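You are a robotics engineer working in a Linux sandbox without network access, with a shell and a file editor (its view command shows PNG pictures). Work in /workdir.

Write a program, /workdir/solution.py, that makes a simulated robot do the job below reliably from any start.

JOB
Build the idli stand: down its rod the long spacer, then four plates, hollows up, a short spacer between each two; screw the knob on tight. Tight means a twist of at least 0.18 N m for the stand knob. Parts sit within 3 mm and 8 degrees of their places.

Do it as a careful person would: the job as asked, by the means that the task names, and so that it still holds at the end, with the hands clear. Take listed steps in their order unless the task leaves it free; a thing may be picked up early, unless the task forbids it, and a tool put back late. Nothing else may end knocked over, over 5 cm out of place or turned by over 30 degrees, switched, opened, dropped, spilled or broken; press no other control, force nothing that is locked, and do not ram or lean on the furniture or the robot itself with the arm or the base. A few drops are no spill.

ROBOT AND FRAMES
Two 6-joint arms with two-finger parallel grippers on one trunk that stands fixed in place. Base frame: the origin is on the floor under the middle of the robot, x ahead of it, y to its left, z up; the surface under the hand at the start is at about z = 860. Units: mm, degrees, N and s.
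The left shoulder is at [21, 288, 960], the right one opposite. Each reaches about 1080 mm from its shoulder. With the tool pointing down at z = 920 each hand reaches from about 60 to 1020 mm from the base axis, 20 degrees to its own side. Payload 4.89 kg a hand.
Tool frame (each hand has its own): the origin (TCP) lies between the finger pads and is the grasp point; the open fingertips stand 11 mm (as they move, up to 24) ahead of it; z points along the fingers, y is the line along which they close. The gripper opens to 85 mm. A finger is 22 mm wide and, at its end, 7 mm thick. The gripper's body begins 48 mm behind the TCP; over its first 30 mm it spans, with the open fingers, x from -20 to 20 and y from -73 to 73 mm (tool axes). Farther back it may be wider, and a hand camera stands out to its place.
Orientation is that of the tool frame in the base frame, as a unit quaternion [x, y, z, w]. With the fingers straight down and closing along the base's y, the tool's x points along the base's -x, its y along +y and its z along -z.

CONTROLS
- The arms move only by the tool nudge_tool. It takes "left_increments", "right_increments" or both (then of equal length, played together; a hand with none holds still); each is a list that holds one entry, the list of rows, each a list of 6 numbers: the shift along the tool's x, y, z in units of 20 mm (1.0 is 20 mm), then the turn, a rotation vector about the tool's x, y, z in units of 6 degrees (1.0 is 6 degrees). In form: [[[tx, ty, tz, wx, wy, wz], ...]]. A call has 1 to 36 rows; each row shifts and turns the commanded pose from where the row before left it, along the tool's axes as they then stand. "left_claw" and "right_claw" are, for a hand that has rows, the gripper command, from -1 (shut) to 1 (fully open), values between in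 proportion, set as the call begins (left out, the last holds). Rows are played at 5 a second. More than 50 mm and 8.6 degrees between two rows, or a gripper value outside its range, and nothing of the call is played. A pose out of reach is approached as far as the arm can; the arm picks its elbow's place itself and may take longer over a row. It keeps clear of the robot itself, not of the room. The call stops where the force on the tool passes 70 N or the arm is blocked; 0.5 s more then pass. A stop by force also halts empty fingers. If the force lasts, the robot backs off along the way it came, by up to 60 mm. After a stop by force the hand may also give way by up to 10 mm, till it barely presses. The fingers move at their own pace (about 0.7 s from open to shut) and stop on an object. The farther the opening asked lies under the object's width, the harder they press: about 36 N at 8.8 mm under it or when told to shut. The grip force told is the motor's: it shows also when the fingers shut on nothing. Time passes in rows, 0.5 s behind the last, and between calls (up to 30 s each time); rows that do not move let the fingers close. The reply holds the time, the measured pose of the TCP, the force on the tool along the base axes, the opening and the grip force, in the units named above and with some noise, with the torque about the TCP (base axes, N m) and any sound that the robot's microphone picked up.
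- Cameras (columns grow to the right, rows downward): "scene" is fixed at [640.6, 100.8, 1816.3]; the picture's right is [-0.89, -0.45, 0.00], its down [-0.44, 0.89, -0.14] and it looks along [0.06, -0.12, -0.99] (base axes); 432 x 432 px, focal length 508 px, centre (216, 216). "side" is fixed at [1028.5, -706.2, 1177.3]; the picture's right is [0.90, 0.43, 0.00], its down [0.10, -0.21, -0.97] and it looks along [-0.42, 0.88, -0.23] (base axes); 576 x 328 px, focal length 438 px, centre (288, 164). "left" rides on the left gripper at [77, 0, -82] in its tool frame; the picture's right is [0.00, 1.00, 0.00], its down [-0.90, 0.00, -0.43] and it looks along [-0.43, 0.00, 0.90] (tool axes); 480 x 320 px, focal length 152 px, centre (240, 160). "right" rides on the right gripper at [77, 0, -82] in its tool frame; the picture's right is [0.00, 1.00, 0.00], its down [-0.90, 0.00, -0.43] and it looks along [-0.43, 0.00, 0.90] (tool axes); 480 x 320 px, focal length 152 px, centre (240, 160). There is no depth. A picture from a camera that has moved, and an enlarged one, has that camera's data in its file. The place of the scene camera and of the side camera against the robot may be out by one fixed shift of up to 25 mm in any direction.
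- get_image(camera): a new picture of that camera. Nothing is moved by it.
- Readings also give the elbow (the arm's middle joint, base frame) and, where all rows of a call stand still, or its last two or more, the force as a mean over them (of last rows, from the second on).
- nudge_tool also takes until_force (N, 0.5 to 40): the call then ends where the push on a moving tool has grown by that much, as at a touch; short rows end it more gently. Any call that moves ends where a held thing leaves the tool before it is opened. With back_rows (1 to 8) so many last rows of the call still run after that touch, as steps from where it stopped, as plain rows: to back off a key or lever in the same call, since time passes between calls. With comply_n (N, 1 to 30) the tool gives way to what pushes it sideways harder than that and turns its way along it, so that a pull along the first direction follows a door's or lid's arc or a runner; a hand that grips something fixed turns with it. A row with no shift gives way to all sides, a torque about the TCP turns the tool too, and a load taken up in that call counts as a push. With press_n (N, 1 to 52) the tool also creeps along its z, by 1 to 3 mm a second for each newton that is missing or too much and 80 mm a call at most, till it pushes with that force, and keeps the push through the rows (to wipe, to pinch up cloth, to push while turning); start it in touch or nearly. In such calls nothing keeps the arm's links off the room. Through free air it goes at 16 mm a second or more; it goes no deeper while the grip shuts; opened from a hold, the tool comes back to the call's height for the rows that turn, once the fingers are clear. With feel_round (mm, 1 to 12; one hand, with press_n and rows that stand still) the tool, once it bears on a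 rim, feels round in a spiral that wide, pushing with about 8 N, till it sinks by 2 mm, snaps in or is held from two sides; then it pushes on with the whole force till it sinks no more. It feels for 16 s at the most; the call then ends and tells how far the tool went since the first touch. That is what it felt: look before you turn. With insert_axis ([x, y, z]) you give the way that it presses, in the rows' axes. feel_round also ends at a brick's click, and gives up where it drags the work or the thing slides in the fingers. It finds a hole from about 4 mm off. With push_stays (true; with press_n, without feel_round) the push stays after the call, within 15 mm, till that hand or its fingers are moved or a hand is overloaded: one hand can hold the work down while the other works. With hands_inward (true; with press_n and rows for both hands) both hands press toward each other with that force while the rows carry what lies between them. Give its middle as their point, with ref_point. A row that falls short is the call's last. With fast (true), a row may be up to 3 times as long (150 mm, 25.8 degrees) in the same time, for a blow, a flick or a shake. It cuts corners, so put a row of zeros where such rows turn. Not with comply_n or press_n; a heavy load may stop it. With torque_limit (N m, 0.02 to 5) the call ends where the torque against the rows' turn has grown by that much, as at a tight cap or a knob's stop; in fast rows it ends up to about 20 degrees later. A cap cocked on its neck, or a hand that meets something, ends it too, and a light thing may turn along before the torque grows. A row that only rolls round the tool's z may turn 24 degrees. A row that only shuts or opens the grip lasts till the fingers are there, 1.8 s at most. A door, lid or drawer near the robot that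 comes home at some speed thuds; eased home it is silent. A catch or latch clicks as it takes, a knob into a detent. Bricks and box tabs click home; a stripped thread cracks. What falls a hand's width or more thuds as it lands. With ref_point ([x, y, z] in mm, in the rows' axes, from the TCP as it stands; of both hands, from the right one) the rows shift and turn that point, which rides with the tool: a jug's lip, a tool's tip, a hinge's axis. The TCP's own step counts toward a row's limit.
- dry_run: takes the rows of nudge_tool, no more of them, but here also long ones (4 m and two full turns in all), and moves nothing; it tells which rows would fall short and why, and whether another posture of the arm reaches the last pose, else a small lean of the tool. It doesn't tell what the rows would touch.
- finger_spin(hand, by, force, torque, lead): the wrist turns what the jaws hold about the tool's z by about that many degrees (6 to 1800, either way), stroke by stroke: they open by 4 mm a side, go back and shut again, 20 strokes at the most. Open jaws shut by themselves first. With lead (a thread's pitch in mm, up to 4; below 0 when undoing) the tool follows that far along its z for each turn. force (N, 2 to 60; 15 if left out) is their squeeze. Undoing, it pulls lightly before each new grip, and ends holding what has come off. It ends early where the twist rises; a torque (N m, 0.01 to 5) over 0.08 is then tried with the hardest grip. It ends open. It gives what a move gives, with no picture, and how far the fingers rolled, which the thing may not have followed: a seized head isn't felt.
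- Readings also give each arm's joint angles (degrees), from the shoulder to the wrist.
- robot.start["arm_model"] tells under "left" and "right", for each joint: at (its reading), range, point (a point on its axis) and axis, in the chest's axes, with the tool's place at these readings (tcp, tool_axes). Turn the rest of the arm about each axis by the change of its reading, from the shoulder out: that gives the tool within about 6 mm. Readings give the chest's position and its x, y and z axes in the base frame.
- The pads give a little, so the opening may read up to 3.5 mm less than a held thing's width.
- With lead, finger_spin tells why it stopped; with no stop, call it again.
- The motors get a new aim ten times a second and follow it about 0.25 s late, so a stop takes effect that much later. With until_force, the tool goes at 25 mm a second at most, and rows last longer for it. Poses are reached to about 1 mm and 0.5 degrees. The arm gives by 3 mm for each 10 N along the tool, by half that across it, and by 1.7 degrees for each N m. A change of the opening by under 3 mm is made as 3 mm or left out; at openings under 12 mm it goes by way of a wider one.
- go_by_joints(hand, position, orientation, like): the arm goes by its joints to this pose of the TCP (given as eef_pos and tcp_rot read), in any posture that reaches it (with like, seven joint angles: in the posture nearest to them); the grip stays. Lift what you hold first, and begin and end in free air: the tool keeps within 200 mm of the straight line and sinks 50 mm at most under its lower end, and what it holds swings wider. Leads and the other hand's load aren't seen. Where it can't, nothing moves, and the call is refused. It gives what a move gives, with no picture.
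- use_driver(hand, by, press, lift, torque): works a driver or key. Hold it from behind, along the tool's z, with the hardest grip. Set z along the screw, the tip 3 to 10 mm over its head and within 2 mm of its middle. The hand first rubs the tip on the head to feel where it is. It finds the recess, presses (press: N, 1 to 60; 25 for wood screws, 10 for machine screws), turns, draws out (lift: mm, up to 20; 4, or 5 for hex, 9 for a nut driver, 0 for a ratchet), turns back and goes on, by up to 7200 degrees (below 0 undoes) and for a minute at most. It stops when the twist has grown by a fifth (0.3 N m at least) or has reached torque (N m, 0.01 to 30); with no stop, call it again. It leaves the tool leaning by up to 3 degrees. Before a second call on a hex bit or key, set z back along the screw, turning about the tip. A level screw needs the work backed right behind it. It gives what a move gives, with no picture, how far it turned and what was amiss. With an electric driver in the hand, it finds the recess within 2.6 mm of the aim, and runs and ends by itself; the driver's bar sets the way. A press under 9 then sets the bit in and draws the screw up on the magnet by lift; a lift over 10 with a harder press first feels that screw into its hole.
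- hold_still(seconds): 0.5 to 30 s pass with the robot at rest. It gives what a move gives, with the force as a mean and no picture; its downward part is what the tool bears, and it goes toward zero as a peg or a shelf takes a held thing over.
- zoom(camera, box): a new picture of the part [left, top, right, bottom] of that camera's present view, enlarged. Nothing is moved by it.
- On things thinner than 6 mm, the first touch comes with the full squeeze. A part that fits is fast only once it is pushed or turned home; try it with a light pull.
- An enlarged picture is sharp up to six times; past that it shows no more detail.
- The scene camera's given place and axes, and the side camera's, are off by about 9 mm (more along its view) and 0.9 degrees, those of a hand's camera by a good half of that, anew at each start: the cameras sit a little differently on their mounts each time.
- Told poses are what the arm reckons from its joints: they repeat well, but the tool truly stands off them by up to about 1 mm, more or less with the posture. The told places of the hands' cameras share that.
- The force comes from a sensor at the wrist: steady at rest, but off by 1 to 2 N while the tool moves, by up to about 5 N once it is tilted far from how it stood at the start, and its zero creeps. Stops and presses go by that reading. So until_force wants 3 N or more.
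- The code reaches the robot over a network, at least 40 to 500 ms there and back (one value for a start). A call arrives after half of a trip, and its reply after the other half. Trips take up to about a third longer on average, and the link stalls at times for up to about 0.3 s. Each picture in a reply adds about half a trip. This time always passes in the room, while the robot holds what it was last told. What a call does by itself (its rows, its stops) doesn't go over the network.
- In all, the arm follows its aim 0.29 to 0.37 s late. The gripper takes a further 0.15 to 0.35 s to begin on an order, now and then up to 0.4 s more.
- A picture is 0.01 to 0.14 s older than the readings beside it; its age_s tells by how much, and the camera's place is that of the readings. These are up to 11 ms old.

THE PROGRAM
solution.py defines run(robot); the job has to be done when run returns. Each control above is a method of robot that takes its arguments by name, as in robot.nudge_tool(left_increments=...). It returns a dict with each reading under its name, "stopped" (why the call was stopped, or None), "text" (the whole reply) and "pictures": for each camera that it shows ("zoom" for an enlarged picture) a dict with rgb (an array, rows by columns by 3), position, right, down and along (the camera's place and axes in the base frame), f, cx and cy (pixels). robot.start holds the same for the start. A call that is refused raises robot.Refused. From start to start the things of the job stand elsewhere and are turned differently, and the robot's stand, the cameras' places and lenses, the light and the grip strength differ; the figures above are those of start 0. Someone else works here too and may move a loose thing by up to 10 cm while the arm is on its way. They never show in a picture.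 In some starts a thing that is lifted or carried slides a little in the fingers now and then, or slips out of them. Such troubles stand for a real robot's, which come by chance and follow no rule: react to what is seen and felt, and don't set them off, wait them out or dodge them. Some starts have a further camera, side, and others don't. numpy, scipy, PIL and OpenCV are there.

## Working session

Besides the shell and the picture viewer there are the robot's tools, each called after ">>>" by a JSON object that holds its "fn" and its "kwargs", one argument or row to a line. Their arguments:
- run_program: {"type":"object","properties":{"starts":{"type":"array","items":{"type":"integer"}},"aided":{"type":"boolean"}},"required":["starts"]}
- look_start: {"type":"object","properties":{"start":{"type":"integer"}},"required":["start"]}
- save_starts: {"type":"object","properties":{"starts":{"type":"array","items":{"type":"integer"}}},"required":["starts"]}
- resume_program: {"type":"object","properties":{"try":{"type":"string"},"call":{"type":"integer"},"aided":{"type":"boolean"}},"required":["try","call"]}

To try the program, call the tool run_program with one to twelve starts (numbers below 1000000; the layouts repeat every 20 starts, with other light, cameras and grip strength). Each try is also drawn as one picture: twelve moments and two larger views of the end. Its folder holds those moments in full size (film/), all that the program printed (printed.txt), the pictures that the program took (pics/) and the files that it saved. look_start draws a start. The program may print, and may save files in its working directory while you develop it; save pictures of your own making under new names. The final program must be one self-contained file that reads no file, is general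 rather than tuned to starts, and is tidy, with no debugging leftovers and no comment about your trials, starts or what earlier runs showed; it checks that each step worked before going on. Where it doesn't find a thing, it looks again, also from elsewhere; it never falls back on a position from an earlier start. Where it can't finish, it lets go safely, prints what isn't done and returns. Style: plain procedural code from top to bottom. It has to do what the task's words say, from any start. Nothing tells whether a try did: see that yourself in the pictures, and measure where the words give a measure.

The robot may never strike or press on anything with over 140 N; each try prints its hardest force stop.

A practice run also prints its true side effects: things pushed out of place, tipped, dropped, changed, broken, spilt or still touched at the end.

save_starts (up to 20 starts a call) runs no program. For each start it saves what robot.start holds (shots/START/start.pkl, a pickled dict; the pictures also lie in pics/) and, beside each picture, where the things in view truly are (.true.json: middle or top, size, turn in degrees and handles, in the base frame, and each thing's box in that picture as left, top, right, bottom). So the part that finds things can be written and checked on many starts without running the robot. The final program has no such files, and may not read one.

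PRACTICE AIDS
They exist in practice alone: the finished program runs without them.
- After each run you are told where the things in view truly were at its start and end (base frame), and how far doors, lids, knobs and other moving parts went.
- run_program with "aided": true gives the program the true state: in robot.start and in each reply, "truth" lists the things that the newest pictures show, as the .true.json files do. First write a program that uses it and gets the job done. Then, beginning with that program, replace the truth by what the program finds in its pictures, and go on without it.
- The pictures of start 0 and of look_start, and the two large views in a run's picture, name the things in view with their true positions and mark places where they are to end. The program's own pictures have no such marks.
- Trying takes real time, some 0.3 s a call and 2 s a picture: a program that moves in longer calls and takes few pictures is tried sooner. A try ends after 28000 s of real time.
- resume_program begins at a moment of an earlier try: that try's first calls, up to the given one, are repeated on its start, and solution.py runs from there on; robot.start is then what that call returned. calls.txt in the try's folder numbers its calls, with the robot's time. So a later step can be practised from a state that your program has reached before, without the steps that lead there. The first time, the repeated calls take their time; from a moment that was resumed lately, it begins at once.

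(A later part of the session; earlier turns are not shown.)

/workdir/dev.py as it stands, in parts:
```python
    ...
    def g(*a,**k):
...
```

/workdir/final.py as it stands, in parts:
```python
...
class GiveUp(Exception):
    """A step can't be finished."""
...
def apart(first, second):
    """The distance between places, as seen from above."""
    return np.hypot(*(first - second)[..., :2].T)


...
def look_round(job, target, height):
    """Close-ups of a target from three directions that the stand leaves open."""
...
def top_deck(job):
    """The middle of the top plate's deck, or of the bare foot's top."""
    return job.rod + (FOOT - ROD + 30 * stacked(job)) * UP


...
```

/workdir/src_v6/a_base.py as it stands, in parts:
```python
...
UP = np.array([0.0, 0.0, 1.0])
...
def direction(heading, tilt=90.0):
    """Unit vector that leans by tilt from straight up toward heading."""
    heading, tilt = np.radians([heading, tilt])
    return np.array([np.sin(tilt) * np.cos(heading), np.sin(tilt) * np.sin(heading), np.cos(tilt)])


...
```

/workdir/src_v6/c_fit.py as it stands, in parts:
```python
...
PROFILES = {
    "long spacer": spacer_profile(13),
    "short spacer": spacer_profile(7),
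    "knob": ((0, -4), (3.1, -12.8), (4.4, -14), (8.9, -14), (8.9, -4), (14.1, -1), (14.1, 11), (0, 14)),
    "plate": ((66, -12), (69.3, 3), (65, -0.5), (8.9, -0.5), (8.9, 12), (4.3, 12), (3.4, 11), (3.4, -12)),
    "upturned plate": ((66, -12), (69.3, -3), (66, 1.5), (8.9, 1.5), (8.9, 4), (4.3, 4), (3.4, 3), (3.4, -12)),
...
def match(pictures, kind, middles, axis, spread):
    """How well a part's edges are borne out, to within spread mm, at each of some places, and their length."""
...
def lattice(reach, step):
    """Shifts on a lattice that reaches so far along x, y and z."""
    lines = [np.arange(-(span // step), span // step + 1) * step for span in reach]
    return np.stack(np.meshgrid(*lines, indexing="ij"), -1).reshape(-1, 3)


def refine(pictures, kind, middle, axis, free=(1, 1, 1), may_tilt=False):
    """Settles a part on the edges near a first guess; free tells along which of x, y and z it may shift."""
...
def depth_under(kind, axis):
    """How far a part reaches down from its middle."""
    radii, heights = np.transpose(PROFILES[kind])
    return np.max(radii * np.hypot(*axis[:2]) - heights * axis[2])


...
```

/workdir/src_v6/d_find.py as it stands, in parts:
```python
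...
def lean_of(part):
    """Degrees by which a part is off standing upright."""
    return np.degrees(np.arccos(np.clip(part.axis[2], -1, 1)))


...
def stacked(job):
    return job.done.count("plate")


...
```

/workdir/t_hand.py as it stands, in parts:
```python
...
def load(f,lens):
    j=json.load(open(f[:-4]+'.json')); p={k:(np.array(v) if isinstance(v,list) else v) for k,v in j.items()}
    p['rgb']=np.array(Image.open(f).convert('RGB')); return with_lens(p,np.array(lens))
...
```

>>> {"fn": "resume_program", "kwargs": {
  "try": "034_start329",
  "call": 459,
  "aided": true
}}

```text
start 329: the program ran to its end; ended at 1153 s after 40 calls; force stops 0; side effects: none; picture: runs/038_start329/film.png
truly, at the start (base frame, mm): long spacer middle [615.0, -38.0, 881.0], turned 110.0 degrees; idli plate middle [600.0, 225.0, 880.0], turned -90.0 degrees; short spacer middle [565.0, -100.0, 875.0], turned -90.0 degrees; idli plate middle [750.0, 225.0, 880.0], turned -65.0 degrees; short spacer middle [565.0, -160.0, 875.0], turned -90.0 degrees; idli plate middle [750.0, 50.0, 880.0], turned -40.0 degrees; short spacer middle [552.0, -34.0, 875.0], turned 115.0 degrees; idli plate middle [750.0, -125.0, 880.0], turned -15.0 degrees; stand knob middle [514.0, -137.0, 874.0], turned 8.0 degrees; idli stand foot middle [600.0, 50.0, 944.0], turned -90.0 degrees; blue parts board middle [675.0, 50.0, 864.0], turned -90.0 degrees; coconut half middle [590.0, -390.0, 885.0], turned -90.0 degrees; peanut meal bowl middle [550.0, -490.0, 879.0], turned -90.0 degrees; rolling pin middle [700.0, 385.0, 879.0], turned -90.0 degrees; coconut scraper crank middle [810.0, -327.0, 970.0], turned to 0.0 degrees (shut 0.0, open 360.0)
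truly, at the end (base frame, mm): long spacer middle [601.0, 49.0, 893.0], turned 119.0 degrees; idli plate middle [601.0, 49.0, 910.0], turned -95.0 degrees; short spacer middle [601.0, 49.0, 959.0], turned 171.0 degrees; idli plate middle [588.0, 28.0, 1009.0], turned -96.0 degrees; short spacer middle [601.0, 49.0, 989.0], turned -8.0 degrees; idli plate middle [601.0, 49.0, 940.0], turned 52.0 degrees; short spacer middle [601.0, 49.0, 929.0], turned 126.0 degrees; idli plate middle [601.0, 49.0, 970.0], turned 18.0 degrees; stand knob middle [514.0, -137.0, 874.0], turned 8.0 degrees; peanut meal bowl middle [550.0, -490.0, 879.0], turned -90.0 degrees; coconut half middle [590.0, -390.0, 885.0], turned -90.0 degrees; round rolling board middle [635.0, 550.0, 877.0], turned -90.0 degrees; spice box lid middle [650.0, -680.0, 932.0], turned -90.0 degrees; rolling pin middle [700.0, 385.0, 879.0], turned -90.0 degrees
truly, parts that move: coconut scraper crank turns from 0 (shut) to 360 (open) degrees: 0 at the start, 0 to 0 on the way, 0 at the end; lime press lever turns from 0 (shut) to 100 (open) degrees: 100 at the start, 100 to 100 on the way, 100 at the end; coffee mill crank turns from 0 (shut) to 360 (open) degrees: 0 at the start, 0 to 0 on the way, 0 at the end; puri press lid turns from 0 (shut) to 100 (open) degrees: 100 at the start, 100 to 100 on the way, 100 at the end
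Not finished: data. Still to be put on: plate, knob.
cpu 6
```

>>> {"fn": "resume_program", "kwargs": {
  "try": "031_start301",
  "call": 485,
  "aided": true
}}

```text
start 301: the program ran to its end; ended at 1381 s after 39 calls; force stops 0; side effects: none; picture: runs/039_start301/film.png
truly, at the start (base frame, mm): long spacer middle [775.0, -40.0, 881.0], turned -90.0 degrees; idli plate middle [750.0, 225.0, 880.0], turned -90.0 degrees; short spacer middle [712.0, -92.0, 875.0], turned 83.0 degrees; idli plate middle [900.0, 225.0, 880.0], turned -65.0 degrees; short spacer middle [715.0, -160.0, 875.0], turned -90.0 degrees; idli plate middle [900.0, 50.0, 880.0], turned -40.0 degrees; short spacer middle [698.0, -32.0, 875.0], turned -14.0 degrees; idli plate middle [900.0, -125.0, 880.0], turned -15.0 degrees; stand knob middle [755.0, -162.0, 882.0], turned 169.0 degrees; idli stand foot middle [750.0, 50.0, 944.0], turned -90.0 degrees; coconut half middle [740.0, -390.0, 885.0], turned -90.0 degrees; peanut meal bowl middle [700.0, -490.0, 879.0], turned -90.0 degrees; blue parts board middle [825.0, 50.0, 864.0], turned -90.0 degrees
truly, at the end (base frame, mm): long spacer middle [749.0, 49.0, 893.0], turned -70.0 degrees; idli plate middle [749.0, 49.0, 940.0], turned -96.0 degrees; short spacer middle [749.0, 49.0, 959.0], turned 100.0 degrees; idli plate middle [693.0, 108.0, 933.0], turned -114.0 degrees; short spacer middle [749.0, 49.0, 989.0], turned -56.0 degrees; idli plate middle [749.0, 49.0, 910.0], turned -53.0 degrees; short spacer middle [749.0, 49.0, 929.0], turned -6.0 degrees; idli plate middle [749.0, 49.0, 970.0], turned -18.0 degrees; stand knob middle [755.0, -162.0, 882.0], turned 170.0 degrees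; peanut meal bowl middle [700.0, -490.0, 879.0], turned -90.0 degrees
truly, parts that move: coconut scraper crank turns from 0 (shut) to 360 (open) degrees: 0 at the start, 0 to 0 on the way, 0 at the end; lime press lever turns from 0 (shut) to 100 (open) degrees: 100 at the start, 100 to 100 on the way, 100 at the end; coffee mill crank turns from 0 (shut) to 360 (open) degrees: 0 at the start, 0 to 0 on the way, 0 at the end; puri press lid turns from 0 (shut) to 100 (open) degrees: 100 at the start, 100 to 100 on the way, 100 at the end
Not finished: data. Still to be put on: plate, knob.
cpu 5
```

>>> {"fn": "resume_program", "kwargs": {
  "try": "034_start333",
  "call": 710,
  "aided": true
}}

```text
start 333: the program ran to its end; ended at 1588 s after 39 calls; force stops 0; side effects: none; picture: runs/040_start333/film.png
truly, at the start (base frame, mm): long spacer middle [625.0, -90.0, 881.0], turned -90.0 degrees; idli plate middle [600.0, 175.0, 880.0], turned -90.0 degrees; short spacer middle [565.0, -150.0, 875.0], turned -90.0 degrees; idli plate middle [750.0, 175.0, 880.0], turned -65.0 degrees; short spacer middle [553.0, -203.0, 875.0], turned 101.0 degrees; idli plate middle [750.0, 0.0, 880.0], turned -40.0 degrees; short spacer middle [553.0, -77.0, 875.0], turned -56.0 degrees; idli plate middle [750.0, -175.0, 880.0], turned -15.0 degrees; stand knob middle [619.0, -238.0, 882.0], turned -151.0 degrees; coconut scraper crank middle [810.0, -377.0, 970.0], turned to 0.0 degrees (shut 0.0, open 360.0); coconut half middle [590.0, -440.0, 885.0], turned -90.0 degrees; idli stand foot middle [600.0, 0.0, 944.0], turned -90.0 degrees; peanut meal bowl middle [550.0, -540.0, 879.0], turned -90.0 degrees; blue parts board middle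 [675.0, 0.0, 864.0], turned -90.0 degrees; spice box lid middle [650.0, -730.0, 932.0], turned -90.0 degrees; coffee mill crank middle [930.0, -160.0, 974.0], turned to 0.0 degrees (shut 0.0, open 360.0)
truly, at the end (base frame, mm): long spacer middle [600.0, 0.0, 893.0], turned -69.0 degrees; idli plate middle [600.0, 0.0, 910.0], turned -145.0 degrees; short spacer middle [565.0, -150.0, 875.0], turned -90.0 degrees; idli plate middle [750.0, 175.0, 880.0], turned -65.0 degrees; short spacer middle [553.0, -203.0, 875.0], turned 101.0 degrees; idli plate middle [512.0, -12.0, 880.0], turned -62.0 degrees; short spacer middle [600.0, 0.0, 930.0], turned -68.0 degrees; idli plate middle [680.0, 12.0, 906.0], turned -15.0 degrees; stand knob middle [619.0, -238.0, 882.0], turned -151.0 degrees; coconut half middle [590.0, -440.0, 885.0], turned -90.0 degrees; peanut meal bowl middle [550.0, -540.0, 879.0], turned -90.0 degrees; round rolling board middle [635.0, 500.0, 877.0], turned -90.0 degrees; oil bowl middle [550.0, 675.0, 880.0], turned -90.0 degrees
truly, parts that move: coconut scraper crank turns from 0 (shut) to 360 (open) degrees: 0 at the start, 0 to 0 on the way, 0 at the end; coffee mill crank turns from 0 (shut) to 360 (open) degrees: 0 at the start, 0 to 0 on the way, 0 at the end; lime press lever turns from 0 (shut) to 100 (open) degrees: 100 at the start, 100 to 100 on the way, 100 at the end; puri press lid turns from 0 (shut) to 100 (open) degrees: 100 at the start, 100 to 100 on the way, 100 at the end
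Not finished: data. Still to be put on: plate, short spacer, plate, short spacer, plate, knob.
cpu 6
```

```bash
cd /workdir && cat > t_drop.py <<'E'
exec(open('ld.py').read())
D=[pickle.load(open(f,'rb')) for f in sorted(glob.glob('runs/0[34]*/drop.pkl'))]
if __name__=='__main__':
    rows=[]
    for d in D:
        print(d['drop'],d['lost'],[p['rgb'].shape for p in d['pics']])
        rows.append(np.hstack([cv2.resize(p['rgb'],(360,240)) for p in d['pics']]))
    W=np.vstack(rows); Image.fromarray(W).save('v/drop.png')
E
python t_drop.py
```

```text
[ 592.9  265.4 1085.7] {'name': 'idli plate', 'centre': [598.0, 269.0, 892.0], 'size': [138.0, 135.0, 24.0], 'yaw': -60.0, 'tilt': 15, 'foot_top_z': [857.0, 928.0]} [(320, 480, 3), (320, 480, 3), (320, 480, 3)]
[ 686.2  168.9 1084.4] {'name': 'idli plate', 'centre': [685.0, 162.0, 882.0], 'size': [138.0, 135.0, 24.0], 'yaw': -62.0, 'tilt': 14, 'foot_top_z': [848.0, 916.0]} [(320, 480, 3), (320, 480, 3), (320, 480, 3)]
[ 557.6  198.1 1084.5] {'name': 'idli plate', 'centre': [540.0, 207.0, 904.0], 'size': [138.0, 135.0, 24.0], 'yaw': -128.0, 'tilt': 39, 'foot_top_z': [847.0, 961.0]} []Traceback (most recent call last):
  File "/workdir/t_drop.py", line 7, in <module>
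    rows.append(np.hstack([cv2.resize(p['rgb'],(360,240)) for p in d['pics']]))
                ~~~~~~~~~^^^^^^^^^^^^^^^^^^^^^^^^^^^^^^^^^^^^^^^^^^^^^^^^^^^^^
    return _nx.concatenate(arrs, 1, dtype=dtype, casting=casting)
           ~~~~~~~~~~~~~~~^^^^^^^^^^^^^^^^^^^^^^^^^^^^^^^^^^^^^^^
ValueError: need at least one array to concatenate
```

View /workdir/v/drop.png

```text
The path /workdir/v/drop.png does not exist. Please provide a valid path.
```

```bash
cd /workdir && cat > hook_data.txt <<'E'
_SKIP=0;_ONLY=True
def _at_drop(job,drop):
    z=top_deck(job)[2]+10 if apart(drop,job.rod)<80 else job.counter+25
    pics=look_round(job,np.r_[drop[:2],z],270)
    _pickle.dump(dict(pics=pics,drop=drop,lost=job.lost,job={k:v for k,v in vars(job).items() if k not in('arms','chance')}),open('drop.pkl','wb'))
    raise GiveUp('data')
E
rm runs/03[789]*/drop.pkl runs/040*/drop.pkl; cat final.py dev.py resume_hook.txt hook_drop.txt hook_data.txt > solution.py; python -m py_compile solution.py
```

```text
(no output)
```

>>> {"fn": "resume_program", "kwargs": {
  "try": "034_start333",
  "call": 710,
  "aided": true
}}

```text
start 333: the program ran to its end; ended at 1599 s after 46 calls; force stops 0; side effects: none; picture: runs/041_start333/film.png
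truly, at the start (base frame, mm): long spacer middle [625.0, -90.0, 881.0], turned -90.0 degrees; idli plate middle [600.0, 175.0, 880.0], turned -90.0 degrees; short spacer middle [565.0, -150.0, 875.0], turned -90.0 degrees; idli plate middle [750.0, 175.0, 880.0], turned -65.0 degrees; short spacer middle [553.0, -203.0, 875.0], turned 101.0 degrees; idli plate middle [750.0, 0.0, 880.0], turned -40.0 degrees; short spacer middle [553.0, -77.0, 875.0], turned -56.0 degrees; idli plate middle [750.0, -175.0, 880.0], turned -15.0 degrees; stand knob middle [619.0, -238.0, 882.0], turned -151.0 degrees; coconut scraper crank middle [810.0, -377.0, 970.0], turned to 0.0 degrees (shut 0.0, open 360.0); coconut half middle [590.0, -440.0, 885.0], turned -90.0 degrees; idli stand foot middle [600.0, 0.0, 944.0], turned -90.0 degrees; peanut meal bowl middle [550.0, -540.0, 879.0], turned -90.0 degrees; blue parts board middle [675.0, 0.0, 864.0], turned -90.0 degrees; spice box lid middle [650.0, -730.0, 932.0], turned -90.0 degrees; coffee mill crank middle [930.0, -160.0, 974.0], turned to 0.0 degrees (shut 0.0, open 360.0)
truly, at the end (base frame, mm): idli plate middle [600.0, 0.0, 910.0], turned -145.0 degrees; short spacer middle [565.0, -150.0, 875.0], turned -90.0 degrees; idli plate middle [750.0, 175.0, 880.0], turned -65.0 degrees; short spacer middle [553.0, -203.0, 875.0], turned 101.0 degrees; idli plate middle [512.0, -12.0, 880.0], turned -62.0 degrees; short spacer middle [600.0, 0.0, 930.0], turned -68.0 degrees; idli plate middle [680.0, 12.0, 906.0], turned -15.0 degrees; stand knob middle [619.0, -238.0, 882.0], turned -151.0 degrees; coconut half middle [590.0, -440.0, 885.0], turned -90.0 degrees; peanut meal bowl middle [550.0, -540.0, 879.0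], turned -90.0 degrees; round rolling board middle [635.0, 500.0, 877.0], turned -90.0 degrees; oil bowl middle [550.0, 675.0, 880.0], turned -90.0 degrees
truly, parts that move: coconut scraper crank turns from 0 (shut) to 360 (open) degrees: 0 at the start, 0 to 0 on the way, 0 at the end; coffee mill crank turns from 0 (shut) to 360 (open) degrees: 0 at the start, 0 to 0 on the way, 0 at the end; lime press lever turns from 0 (shut) to 100 (open) degrees: 100 at the start, 100 to 100 on the way, 100 at the end
Not finished: data. Still to be put on: plate, short spacer, plate, short spacer, plate, knob.
cpu 5
```

>>> {"fn": "resume_program", "kwargs": {
  "try": "031_start301",
  "call": 485,
  "aided": true
}}

```text
start 301: the program ran to its end; ended at 1396 s after 46 calls; force stops 0; side effects: none; picture: runs/042_start301/film.png
truly, at the start (base frame, mm): long spacer middle [775.0, -40.0, 881.0], turned -90.0 degrees; idli plate middle [750.0, 225.0, 880.0], turned -90.0 degrees; short spacer middle [712.0, -92.0, 875.0], turned 83.0 degrees; idli plate middle [900.0, 225.0, 880.0], turned -65.0 degrees; short spacer middle [715.0, -160.0, 875.0], turned -90.0 degrees; idli plate middle [900.0, 50.0, 880.0], turned -40.0 degrees; short spacer middle [698.0, -32.0, 875.0], turned -14.0 degrees; idli plate middle [900.0, -125.0, 880.0], turned -15.0 degrees; stand knob middle [755.0, -162.0, 882.0], turned 169.0 degrees; idli stand foot middle [750.0, 50.0, 944.0], turned -90.0 degrees; coconut half middle [740.0, -390.0, 885.0], turned -90.0 degrees; peanut meal bowl middle [700.0, -490.0, 879.0], turned -90.0 degrees; blue parts board middle [825.0, 50.0, 864.0], turned -90.0 degrees
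truly, at the end (base frame, mm): idli plate middle [749.0, 49.0, 940.0], turned -96.0 degrees; idli plate middle [693.0, 108.0, 933.0], turned -114.0 degrees; short spacer middle [749.0, 49.0, 989.0], turned -56.0 degrees; idli plate middle [749.0, 49.0, 910.0], turned -53.0 degrees; idli plate middle [749.0, 49.0, 970.0], turned -18.0 degrees; stand knob middle [755.0, -162.0, 882.0], turned 170.0 degrees; peanut meal bowl middle [700.0, -490.0, 879.0], turned -90.0 degrees
truly, parts that move: coffee mill crank turns from 0 (shut) to 360 (open) degrees: 0 at the start, 0 to 0 on the way, 0 at the end; coconut scraper crank turns from 0 (shut) to 360 (open) degrees: 0 at the start, 0 to 0 on the way, 0 at the end; lime press lever turns from 0 (shut) to 100 (open) degrees: 100 at the start, 100 to 100 on the way, 100 at the end
Not finished: data. Still to be put on: plate, knob.
cpu 5
```

>>> {"fn": "resume_program", "kwargs": {
  "try": "034_start329",
  "call": 459,
  "aided": true
}}

```text
start 329: the program ran to its end; ended at 1167 s after 47 calls; force stops 0; side effects: none; picture: runs/043_start329/film.png
truly, at the start (base frame, mm): long spacer middle [615.0, -38.0, 881.0], turned 110.0 degrees; idli plate middle [600.0, 225.0, 880.0], turned -90.0 degrees; short spacer middle [565.0, -100.0, 875.0], turned -90.0 degrees; idli plate middle [750.0, 225.0, 880.0], turned -65.0 degrees; short spacer middle [565.0, -160.0, 875.0], turned -90.0 degrees; idli plate middle [750.0, 50.0, 880.0], turned -40.0 degrees; short spacer middle [552.0, -34.0, 875.0], turned 115.0 degrees; idli plate middle [750.0, -125.0, 880.0], turned -15.0 degrees; stand knob middle [514.0, -137.0, 874.0], turned 8.0 degrees; idli stand foot middle [600.0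, 50.0, 944.0], turned -90.0 degrees; blue parts board middle [675.0, 50.0, 864.0], turned -90.0 degrees; coconut half middle [590.0, -390.0, 885.0], turned -90.0 degrees; peanut meal bowl middle [550.0, -490.0, 879.0], turned -90.0 degrees; rolling pin middle [700.0, 385.0, 879.0], turned -90.0 degrees; coconut scraper crank middle [810.0, -327.0, 970.0], turned to 0.0 degrees (shut 0.0, open 360.0)
truly, at the end (base frame, mm): idli plate middle [601.0, 49.0, 910.0], turned -95.0 degrees; idli plate middle [588.0, 28.0, 1009.0], turned -96.0 degrees; short spacer middle [601.0, 49.0, 989.0], turned -8.0 degrees; idli plate middle [601.0, 49.0, 940.0], turned 52.0 degrees; idli plate middle [601.0, 49.0, 970.0], turned 18.0 degrees; stand knob middle [514.0, -137.0, 874.0], turned 8.0 degrees; peanut meal bowl middle [550.0, -490.0, 879.0], turned -90.0 degrees; coconut half middle [590.0, -390.0, 885.0], turned -90.0 degrees; round rolling board middle [635.0, 550.0, 877.0], turned -90.0 degrees; spice box lid middle [650.0, -680.0, 932.0], turned -90.0 degrees; rolling pin middle [700.0, 385.0, 879.0], turned -90.0 degrees
truly, parts that move: coconut scraper crank turns from 0 (shut) to 360 (open) degrees: 0 at the start, 0 to 0 on the way, 0 at the end; coffee mill crank turns from 0 (shut) to 360 (open) degrees: 0 at the start, 0 to 0 on the way, 0 at the end; lime press lever turns from 0 (shut) to 100 (open) degrees: 100 at the start, 100 to 100 on the way, 100 at the end; puri press lid turns from 0 (shut) to 100 (open) degrees: 100 at the start, 100 to 100 on the way, 100 at the end
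Not finished: data. Still to be put on: plate, knob.
cpu 4
```

>>> {"fn": "resume_program", "kwargs": {
  "try": "034_start336",
  "call": 227,
  "aided": true
}}

```text
start 336: the program ran to its end; ended at 546 s after 46 calls; force stops 0; side effects: none; picture: runs/044_start336/film.png
truly, at the start (base frame, mm): long spacer middle [613.0, 42.0, 881.0], turned 0.0 degrees; idli plate middle [600.0, 325.0, 880.0], turned -90.0 degrees; short spacer middle [578.0, 11.0, 875.0], turned 66.0 degrees; idli plate middle [750.0, 325.0, 880.0], turned -65.0 degrees; short spacer middle [565.0, -60.0, 875.0], turned -90.0 degrees; idli plate middle [750.0, 150.0, 880.0], turned -40.0 degrees; short spacer middle [565.0, 60.0, 875.0], turned -90.0 degrees; idli plate middle [750.0, -25.0, 880.0], turned -15.0 degrees; stand knob middle [542.0, -174.0, 874.0], turned -38.0 degrees; coconut half middle [590.0, -290.0, 885.0], turned -90.0 degrees; idli stand foot middle [600.0, 150.0, 944.0], turned -90.0 degrees; peanut meal bowl middle [550.0, -390.0, 879.0], turned -90.0 degrees; coconut scraper crank middle [810.0, -227.0, 970.0], turned to 0.0 degrees (shut 0.0, open 360.0); blue parts board middle [675.0, 150.0, 864.0], turned -90.0 degrees; rolling pin middle [700.0, 485.0, 879.0], turned -90.0 degrees
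truly, at the end (base frame, mm): idli plate middle [540.0, 207.0, 904.0], turned -128.0 degrees; short spacer middle [578.0, 11.0, 875.0], turned 66.0 degrees; idli plate middle [750.0, 325.0, 880.0], turned -65.0 degrees; short spacer middle [565.0, -60.0, 875.0], turned -90.0 degrees; idli plate middle [600.0, 150.0, 910.0], turned -71.0 degrees; short spacer middle [600.0, 150.0, 929.0], turned 107.0 degrees; idli plate middle [750.0, -25.0, 880.0], turned -15.0 degrees; stand knob middle [542.0, -174.0, 874.0], turned -38.0 degrees; peanut meal bowl middle [550.0, -390.0, 879.0], turned -90.0 degrees; spice box lid middle [650.0, -580.0, 932.0], turned -90.0 degrees; coconut half middle [590.0, -290.0, 885.0], turned -90.0 degrees; round spice box middle [650.0, -580.0, 888.0], turned -90.0 degrees; rolling pin middle [700.0, 485.0, 879.0], turned -90.0 degrees; round rolling board middle [635.0, 650.0, 877.0], turned -90.0 degrees
truly, parts that move: coconut scraper crank turns from 0 (shut) to 360 (open) degrees: 0 at the start, 0 to 0 on the way, 0 at the end; coffee mill crank turns from 0 (shut) to 360 (open) degrees: 0 at the start, 0 to 0 on the way, 0 at the end; lime press lever turns from 0 (shut) to 100 (open) degrees: 100 at the start, 100 to 100 on the way, 100 at the end
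Not finished: data. Still to be put on: plate, short spacer, plate, short spacer, plate, knob.
cpu 5
```

```bash
cd /workdir && python t_drop.py
```

```text
[ 592.9  265.4 1085.7] {'name': 'idli plate', 'centre': [598.0, 269.0, 892.0], 'size': [138.0, 135.0, 24.0], 'yaw': -60.0, 'tilt': 15, 'foot_top_z': [857.0, 928.0]} [(320, 480, 3), (320, 480, 3), (320, 480, 3)]
[ 686.2  168.9 1084.4] {'name': 'idli plate', 'centre': [685.0, 162.0, 882.0], 'size': [138.0, 135.0, 24.0], 'yaw': -62.0, 'tilt': 14, 'foot_top_z': [848.0, 916.0]} [(320, 480, 3), (320, 480, 3), (320, 480, 3)]
[ 665.1   25.  1086.1] {'name': 'idli plate', 'centre': [680.0, 12.0, 906.0], 'size': [138.0, 135.0, 24.0], 'yaw': -15.0, 'tilt': 32, 'foot_top_z': [848.0, 964.0]} [(320, 480, 3), (320, 480, 3), (320, 480, 3)]
[ 714.6   89.8 1085.2] {'name': 'idli plate', 'centre': [693.0, 108.0, 933.0], 'size': [138.0, 135.0, 24.0], 'yaw': -114.0, 'tilt': 76, 'foot_top_z': [836.0, 1029.0]} [(320, 480, 3), (320, 480, 3), (320, 480, 3)]
[ 587.2   28.3 1084.2] {'name': 'idli plate', 'centre': [588.0, 28.0, 1009.0], 'size': [138.0, 135.0, 24.0], 'yaw': -96.0, 'tilt': 35, 'foot_top_z': [950.0, 1069.0]} [(320, 480, 3), (320, 480, 3), (320, 480, 3)]
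[ 557.6  198.1 1084.5] {'name': 'idli plate', 'centre': [540.0, 207.0, 904.0], 'size': [138.0, 135.0, 24.0], 'yaw': -128.0, 'tilt': 39, 'foot_top_z': [847.0, 961.0]} [(320, 480, 3), (320, 480, 3), (320, 480, 3)]
```

View /workdir/v/drop.png

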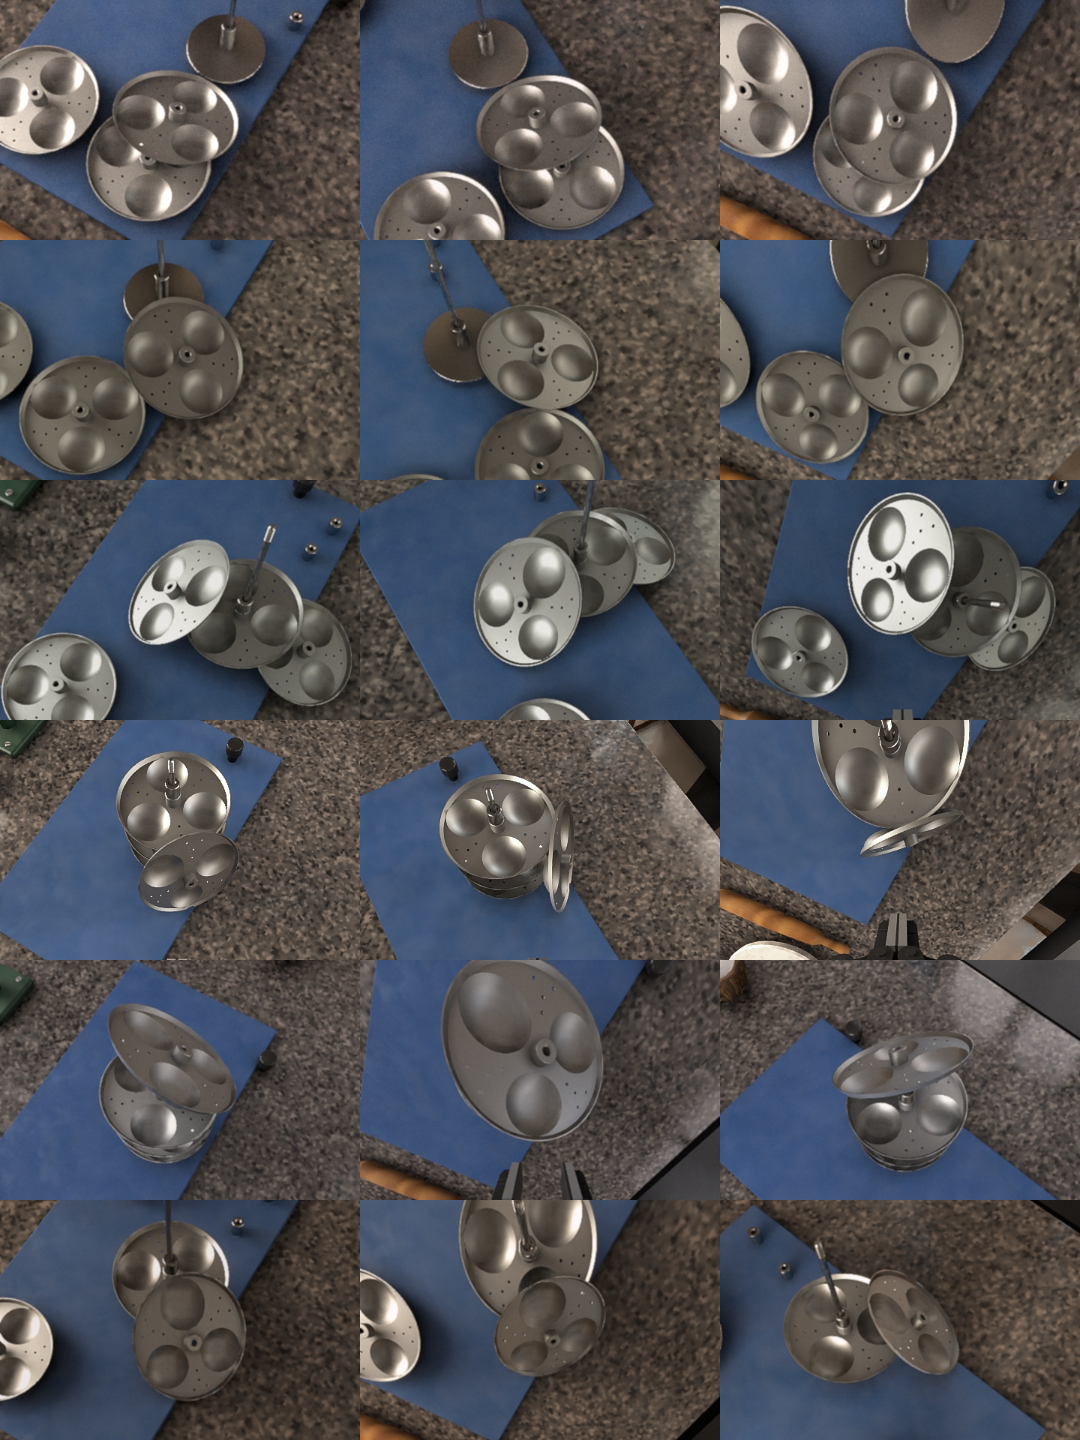

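```bash
cd /workdir && cat > t_drop2.py <<'E'
exec(open('ld.py').read())
D=[pickle.load(open(f,'rb')) for f in sorted(glob.glob('runs/0[34]*/drop.pkl'))]
PROFILES['plate']=((40,-12),)+PROFILES['plate'][1:]
def att(step,last):
    return [direction(h,t) for t in range(0,last+1,step) for h in np.linspace(0,360,max(1,round(360/step*np.sin(np.radians(t)))),endpoint=False)]
def search(pics,kind,spots,step,spread,n=9):
    G=[]
    for axis in att(step,80):
        m=spots+depth_under(kind,axis)*UP
        f,l=match(pics,kind,m,axis,spread); G.append((f.max()*np.sqrt(l),m[f.argmax()],axis))
    U=[]
    for _,m,a in sorted(G,key=lambda g:-g[0]):
        if all(a@t<0.9 or apart(m,p)>6 for p,t in U): U.append((m,a))
    P=[refine(pics,kind,m,a,may_tilt=True) for m,a in U[:n]]
    return P
for step,lat,spread in [(10,4,2.0),(10,5,2.5),(8,4,1.6),(13,5,3.0)]:
  print(step,lat,spread)
  for d in D:
    job=SimpleNamespace(**d['job']); t=time.process_time()
    sp=np.r_[d['drop'][:2],job.counter+4]+lattice((64,64,lat),lat)
    if apart(d['drop'],job.rod)<80 and stacked(job):
        s2=np.r_[d['drop'][:2],top_deck(job)[2]]+lattice((64,64,lat),lat); sp=np.vstack([sp,s2[apart(s2,job.rod)<70]])
    for m in [job.rod]+[p.middle for p in job.parts if p.kind=='plate']: sp=sp[apart(sp,m)>14]
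    P=search(d['pics'],'plate',sp,step,spread)
    k=int(np.argmax([p.fit*np.sqrt(p.length) for p in P])); b=P[k]
    print('  ',k,b.middle-d['lost']['centre'],'%.1f/%d'%(lean_of(b),d['lost']['tilt']),np.round([p.fit for p in P],2),'%.0fs'%(time.process_time()-t))
E
python t_drop2.py
```

```text
10 4 2.0
   0 [ 0.25  1.3  -1.63] 18.5/15 [0.87 0.63 0.56 0.48 0.41 0.5  0.48 0.39 0.41] 6s
   0 [-0.6   0.25  1.46] 13.3/14 [1.86 0.58 0.57 0.56 0.39 0.51 0.41 0.38 0.58] 6s
   0 [1.4  0.6  1.21] 30.9/32 [1.95 0.57 0.62 0.59 0.65 0.58 0.39 0.44 0.44] 9s
   0 [-1.4  -0.1   0.59] 76.8/76 [1.19 0.62 0.64 0.45 0.54 0.57 0.44 0.49 0.53] 9s
   2 [ 0.4  -0.6  -2.57] 33.6/35 [0.56 0.54 1.16 0.55 0.52 0.55 0.51 0.54 0.51] 9s
   0 [-1.2 -1.2 -2.1] 38.4/39 [1.48 0.66 0.45 0.45 0.48 0.4  0.41 0.47 0.4 ] 8s
10 5 2.5
   0 [-0.1   0.05  0.47] 14.6/15 [1.5  0.54 0.6  0.53 0.46 0.47 0.5  0.38 0.35] 3s
   0 [-0.6   0.2   1.36] 13.3/14 [1.86 0.59 0.59 0.56 0.36 0.38 0.59 0.37 0.4 ] 3s
   0 [1.3  0.55 1.16] 30.9/32 [1.95 0.57 0.63 0.58 0.74 0.59 0.45 0.5  0.39] 5s
   0 [-1.4  -0.05  0.59] 76.8/76 [1.2  0.6  0.64 0.53 0.45 1.   0.48 0.51 0.44] 5s
   2 [ 0.4  -0.6  -2.57] 33.6/35 [0.56 0.54 1.16 0.52 0.58 0.5  0.51 0.52 0.54] 5s
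   0 [-1.2  -1.15 -2.05] 38.4/39 [1.48 0.8  0.57 0.4  0.41 0.45 0.38 0.38 0.39] 4s
8 4 1.6
   0 [ 0.1  -0.05  0.57] 14.8/15 [1.49 0.63 0.5  0.46 0.45 0.5  0.39 0.41 0.46] 8s
   0 [-0.6   0.25  1.35] 13.3/14 [1.86 0.52 0.5  0.45 0.47 0.4  0.36 0.43 0.35] 8s
   0 [1.4 0.6 1.2] 30.9/32 [1.95 0.58 0.76 0.58 0.51 0.59 0.5  0.53 0.47] 11s
   0 [-1.55 -0.1   0.89] 76.7/76 [1.2  0.62 0.85 0.64 0.51 0.53 0.46 0.5  0.45] 11s
   0 [ 0.25  0.   -1.08] 33.6/35 [1.14 0.58 0.53 0.53 0.55 0.5  0.53 0.56 0.42] 14s
   0 [-1.2 -1.2 -2.1] 38.4/39 [1.48 0.63 0.45 0.44 0.46 0.45 0.37 0.42 0.38] 10s
13 5 3.0
   0 [ 0.5   0.05 -0.15] 14.0/15 [1.27 0.52 0.49 0.4  0.35 0.4  0.41 0.41 0.43] 2s
   0 [-0.6   0.25  1.39] 13.3/14 [1.86 0.6  0.73 0.49 0.34 0.5  0.34 0.45 0.3 ] 2s
   0 [-0.35 -0.8  -1.38] 34.4/32 [1.47 0.55 0.71 0.45 0.46 0.51 0.38 0.41 0.52] 2s
   1 [-1.45 -0.05  0.63] 76.8/76 [1.16 1.2  0.49 0.56 0.5  0.49 0.53 0.52 0.54] 2s
   2 [ 0.4  -0.75 -2.36] 33.8/35 [0.54 0.55 1.1  0.51 0.56 0.54 0.5  0.5  0.39] 3s
   0 [-1.2  -1.15 -2.1 ] 38.4/39 [1.48 0.67 0.5  0.42 0.41 0.38 0.36 0.45 0.36] 2s
```

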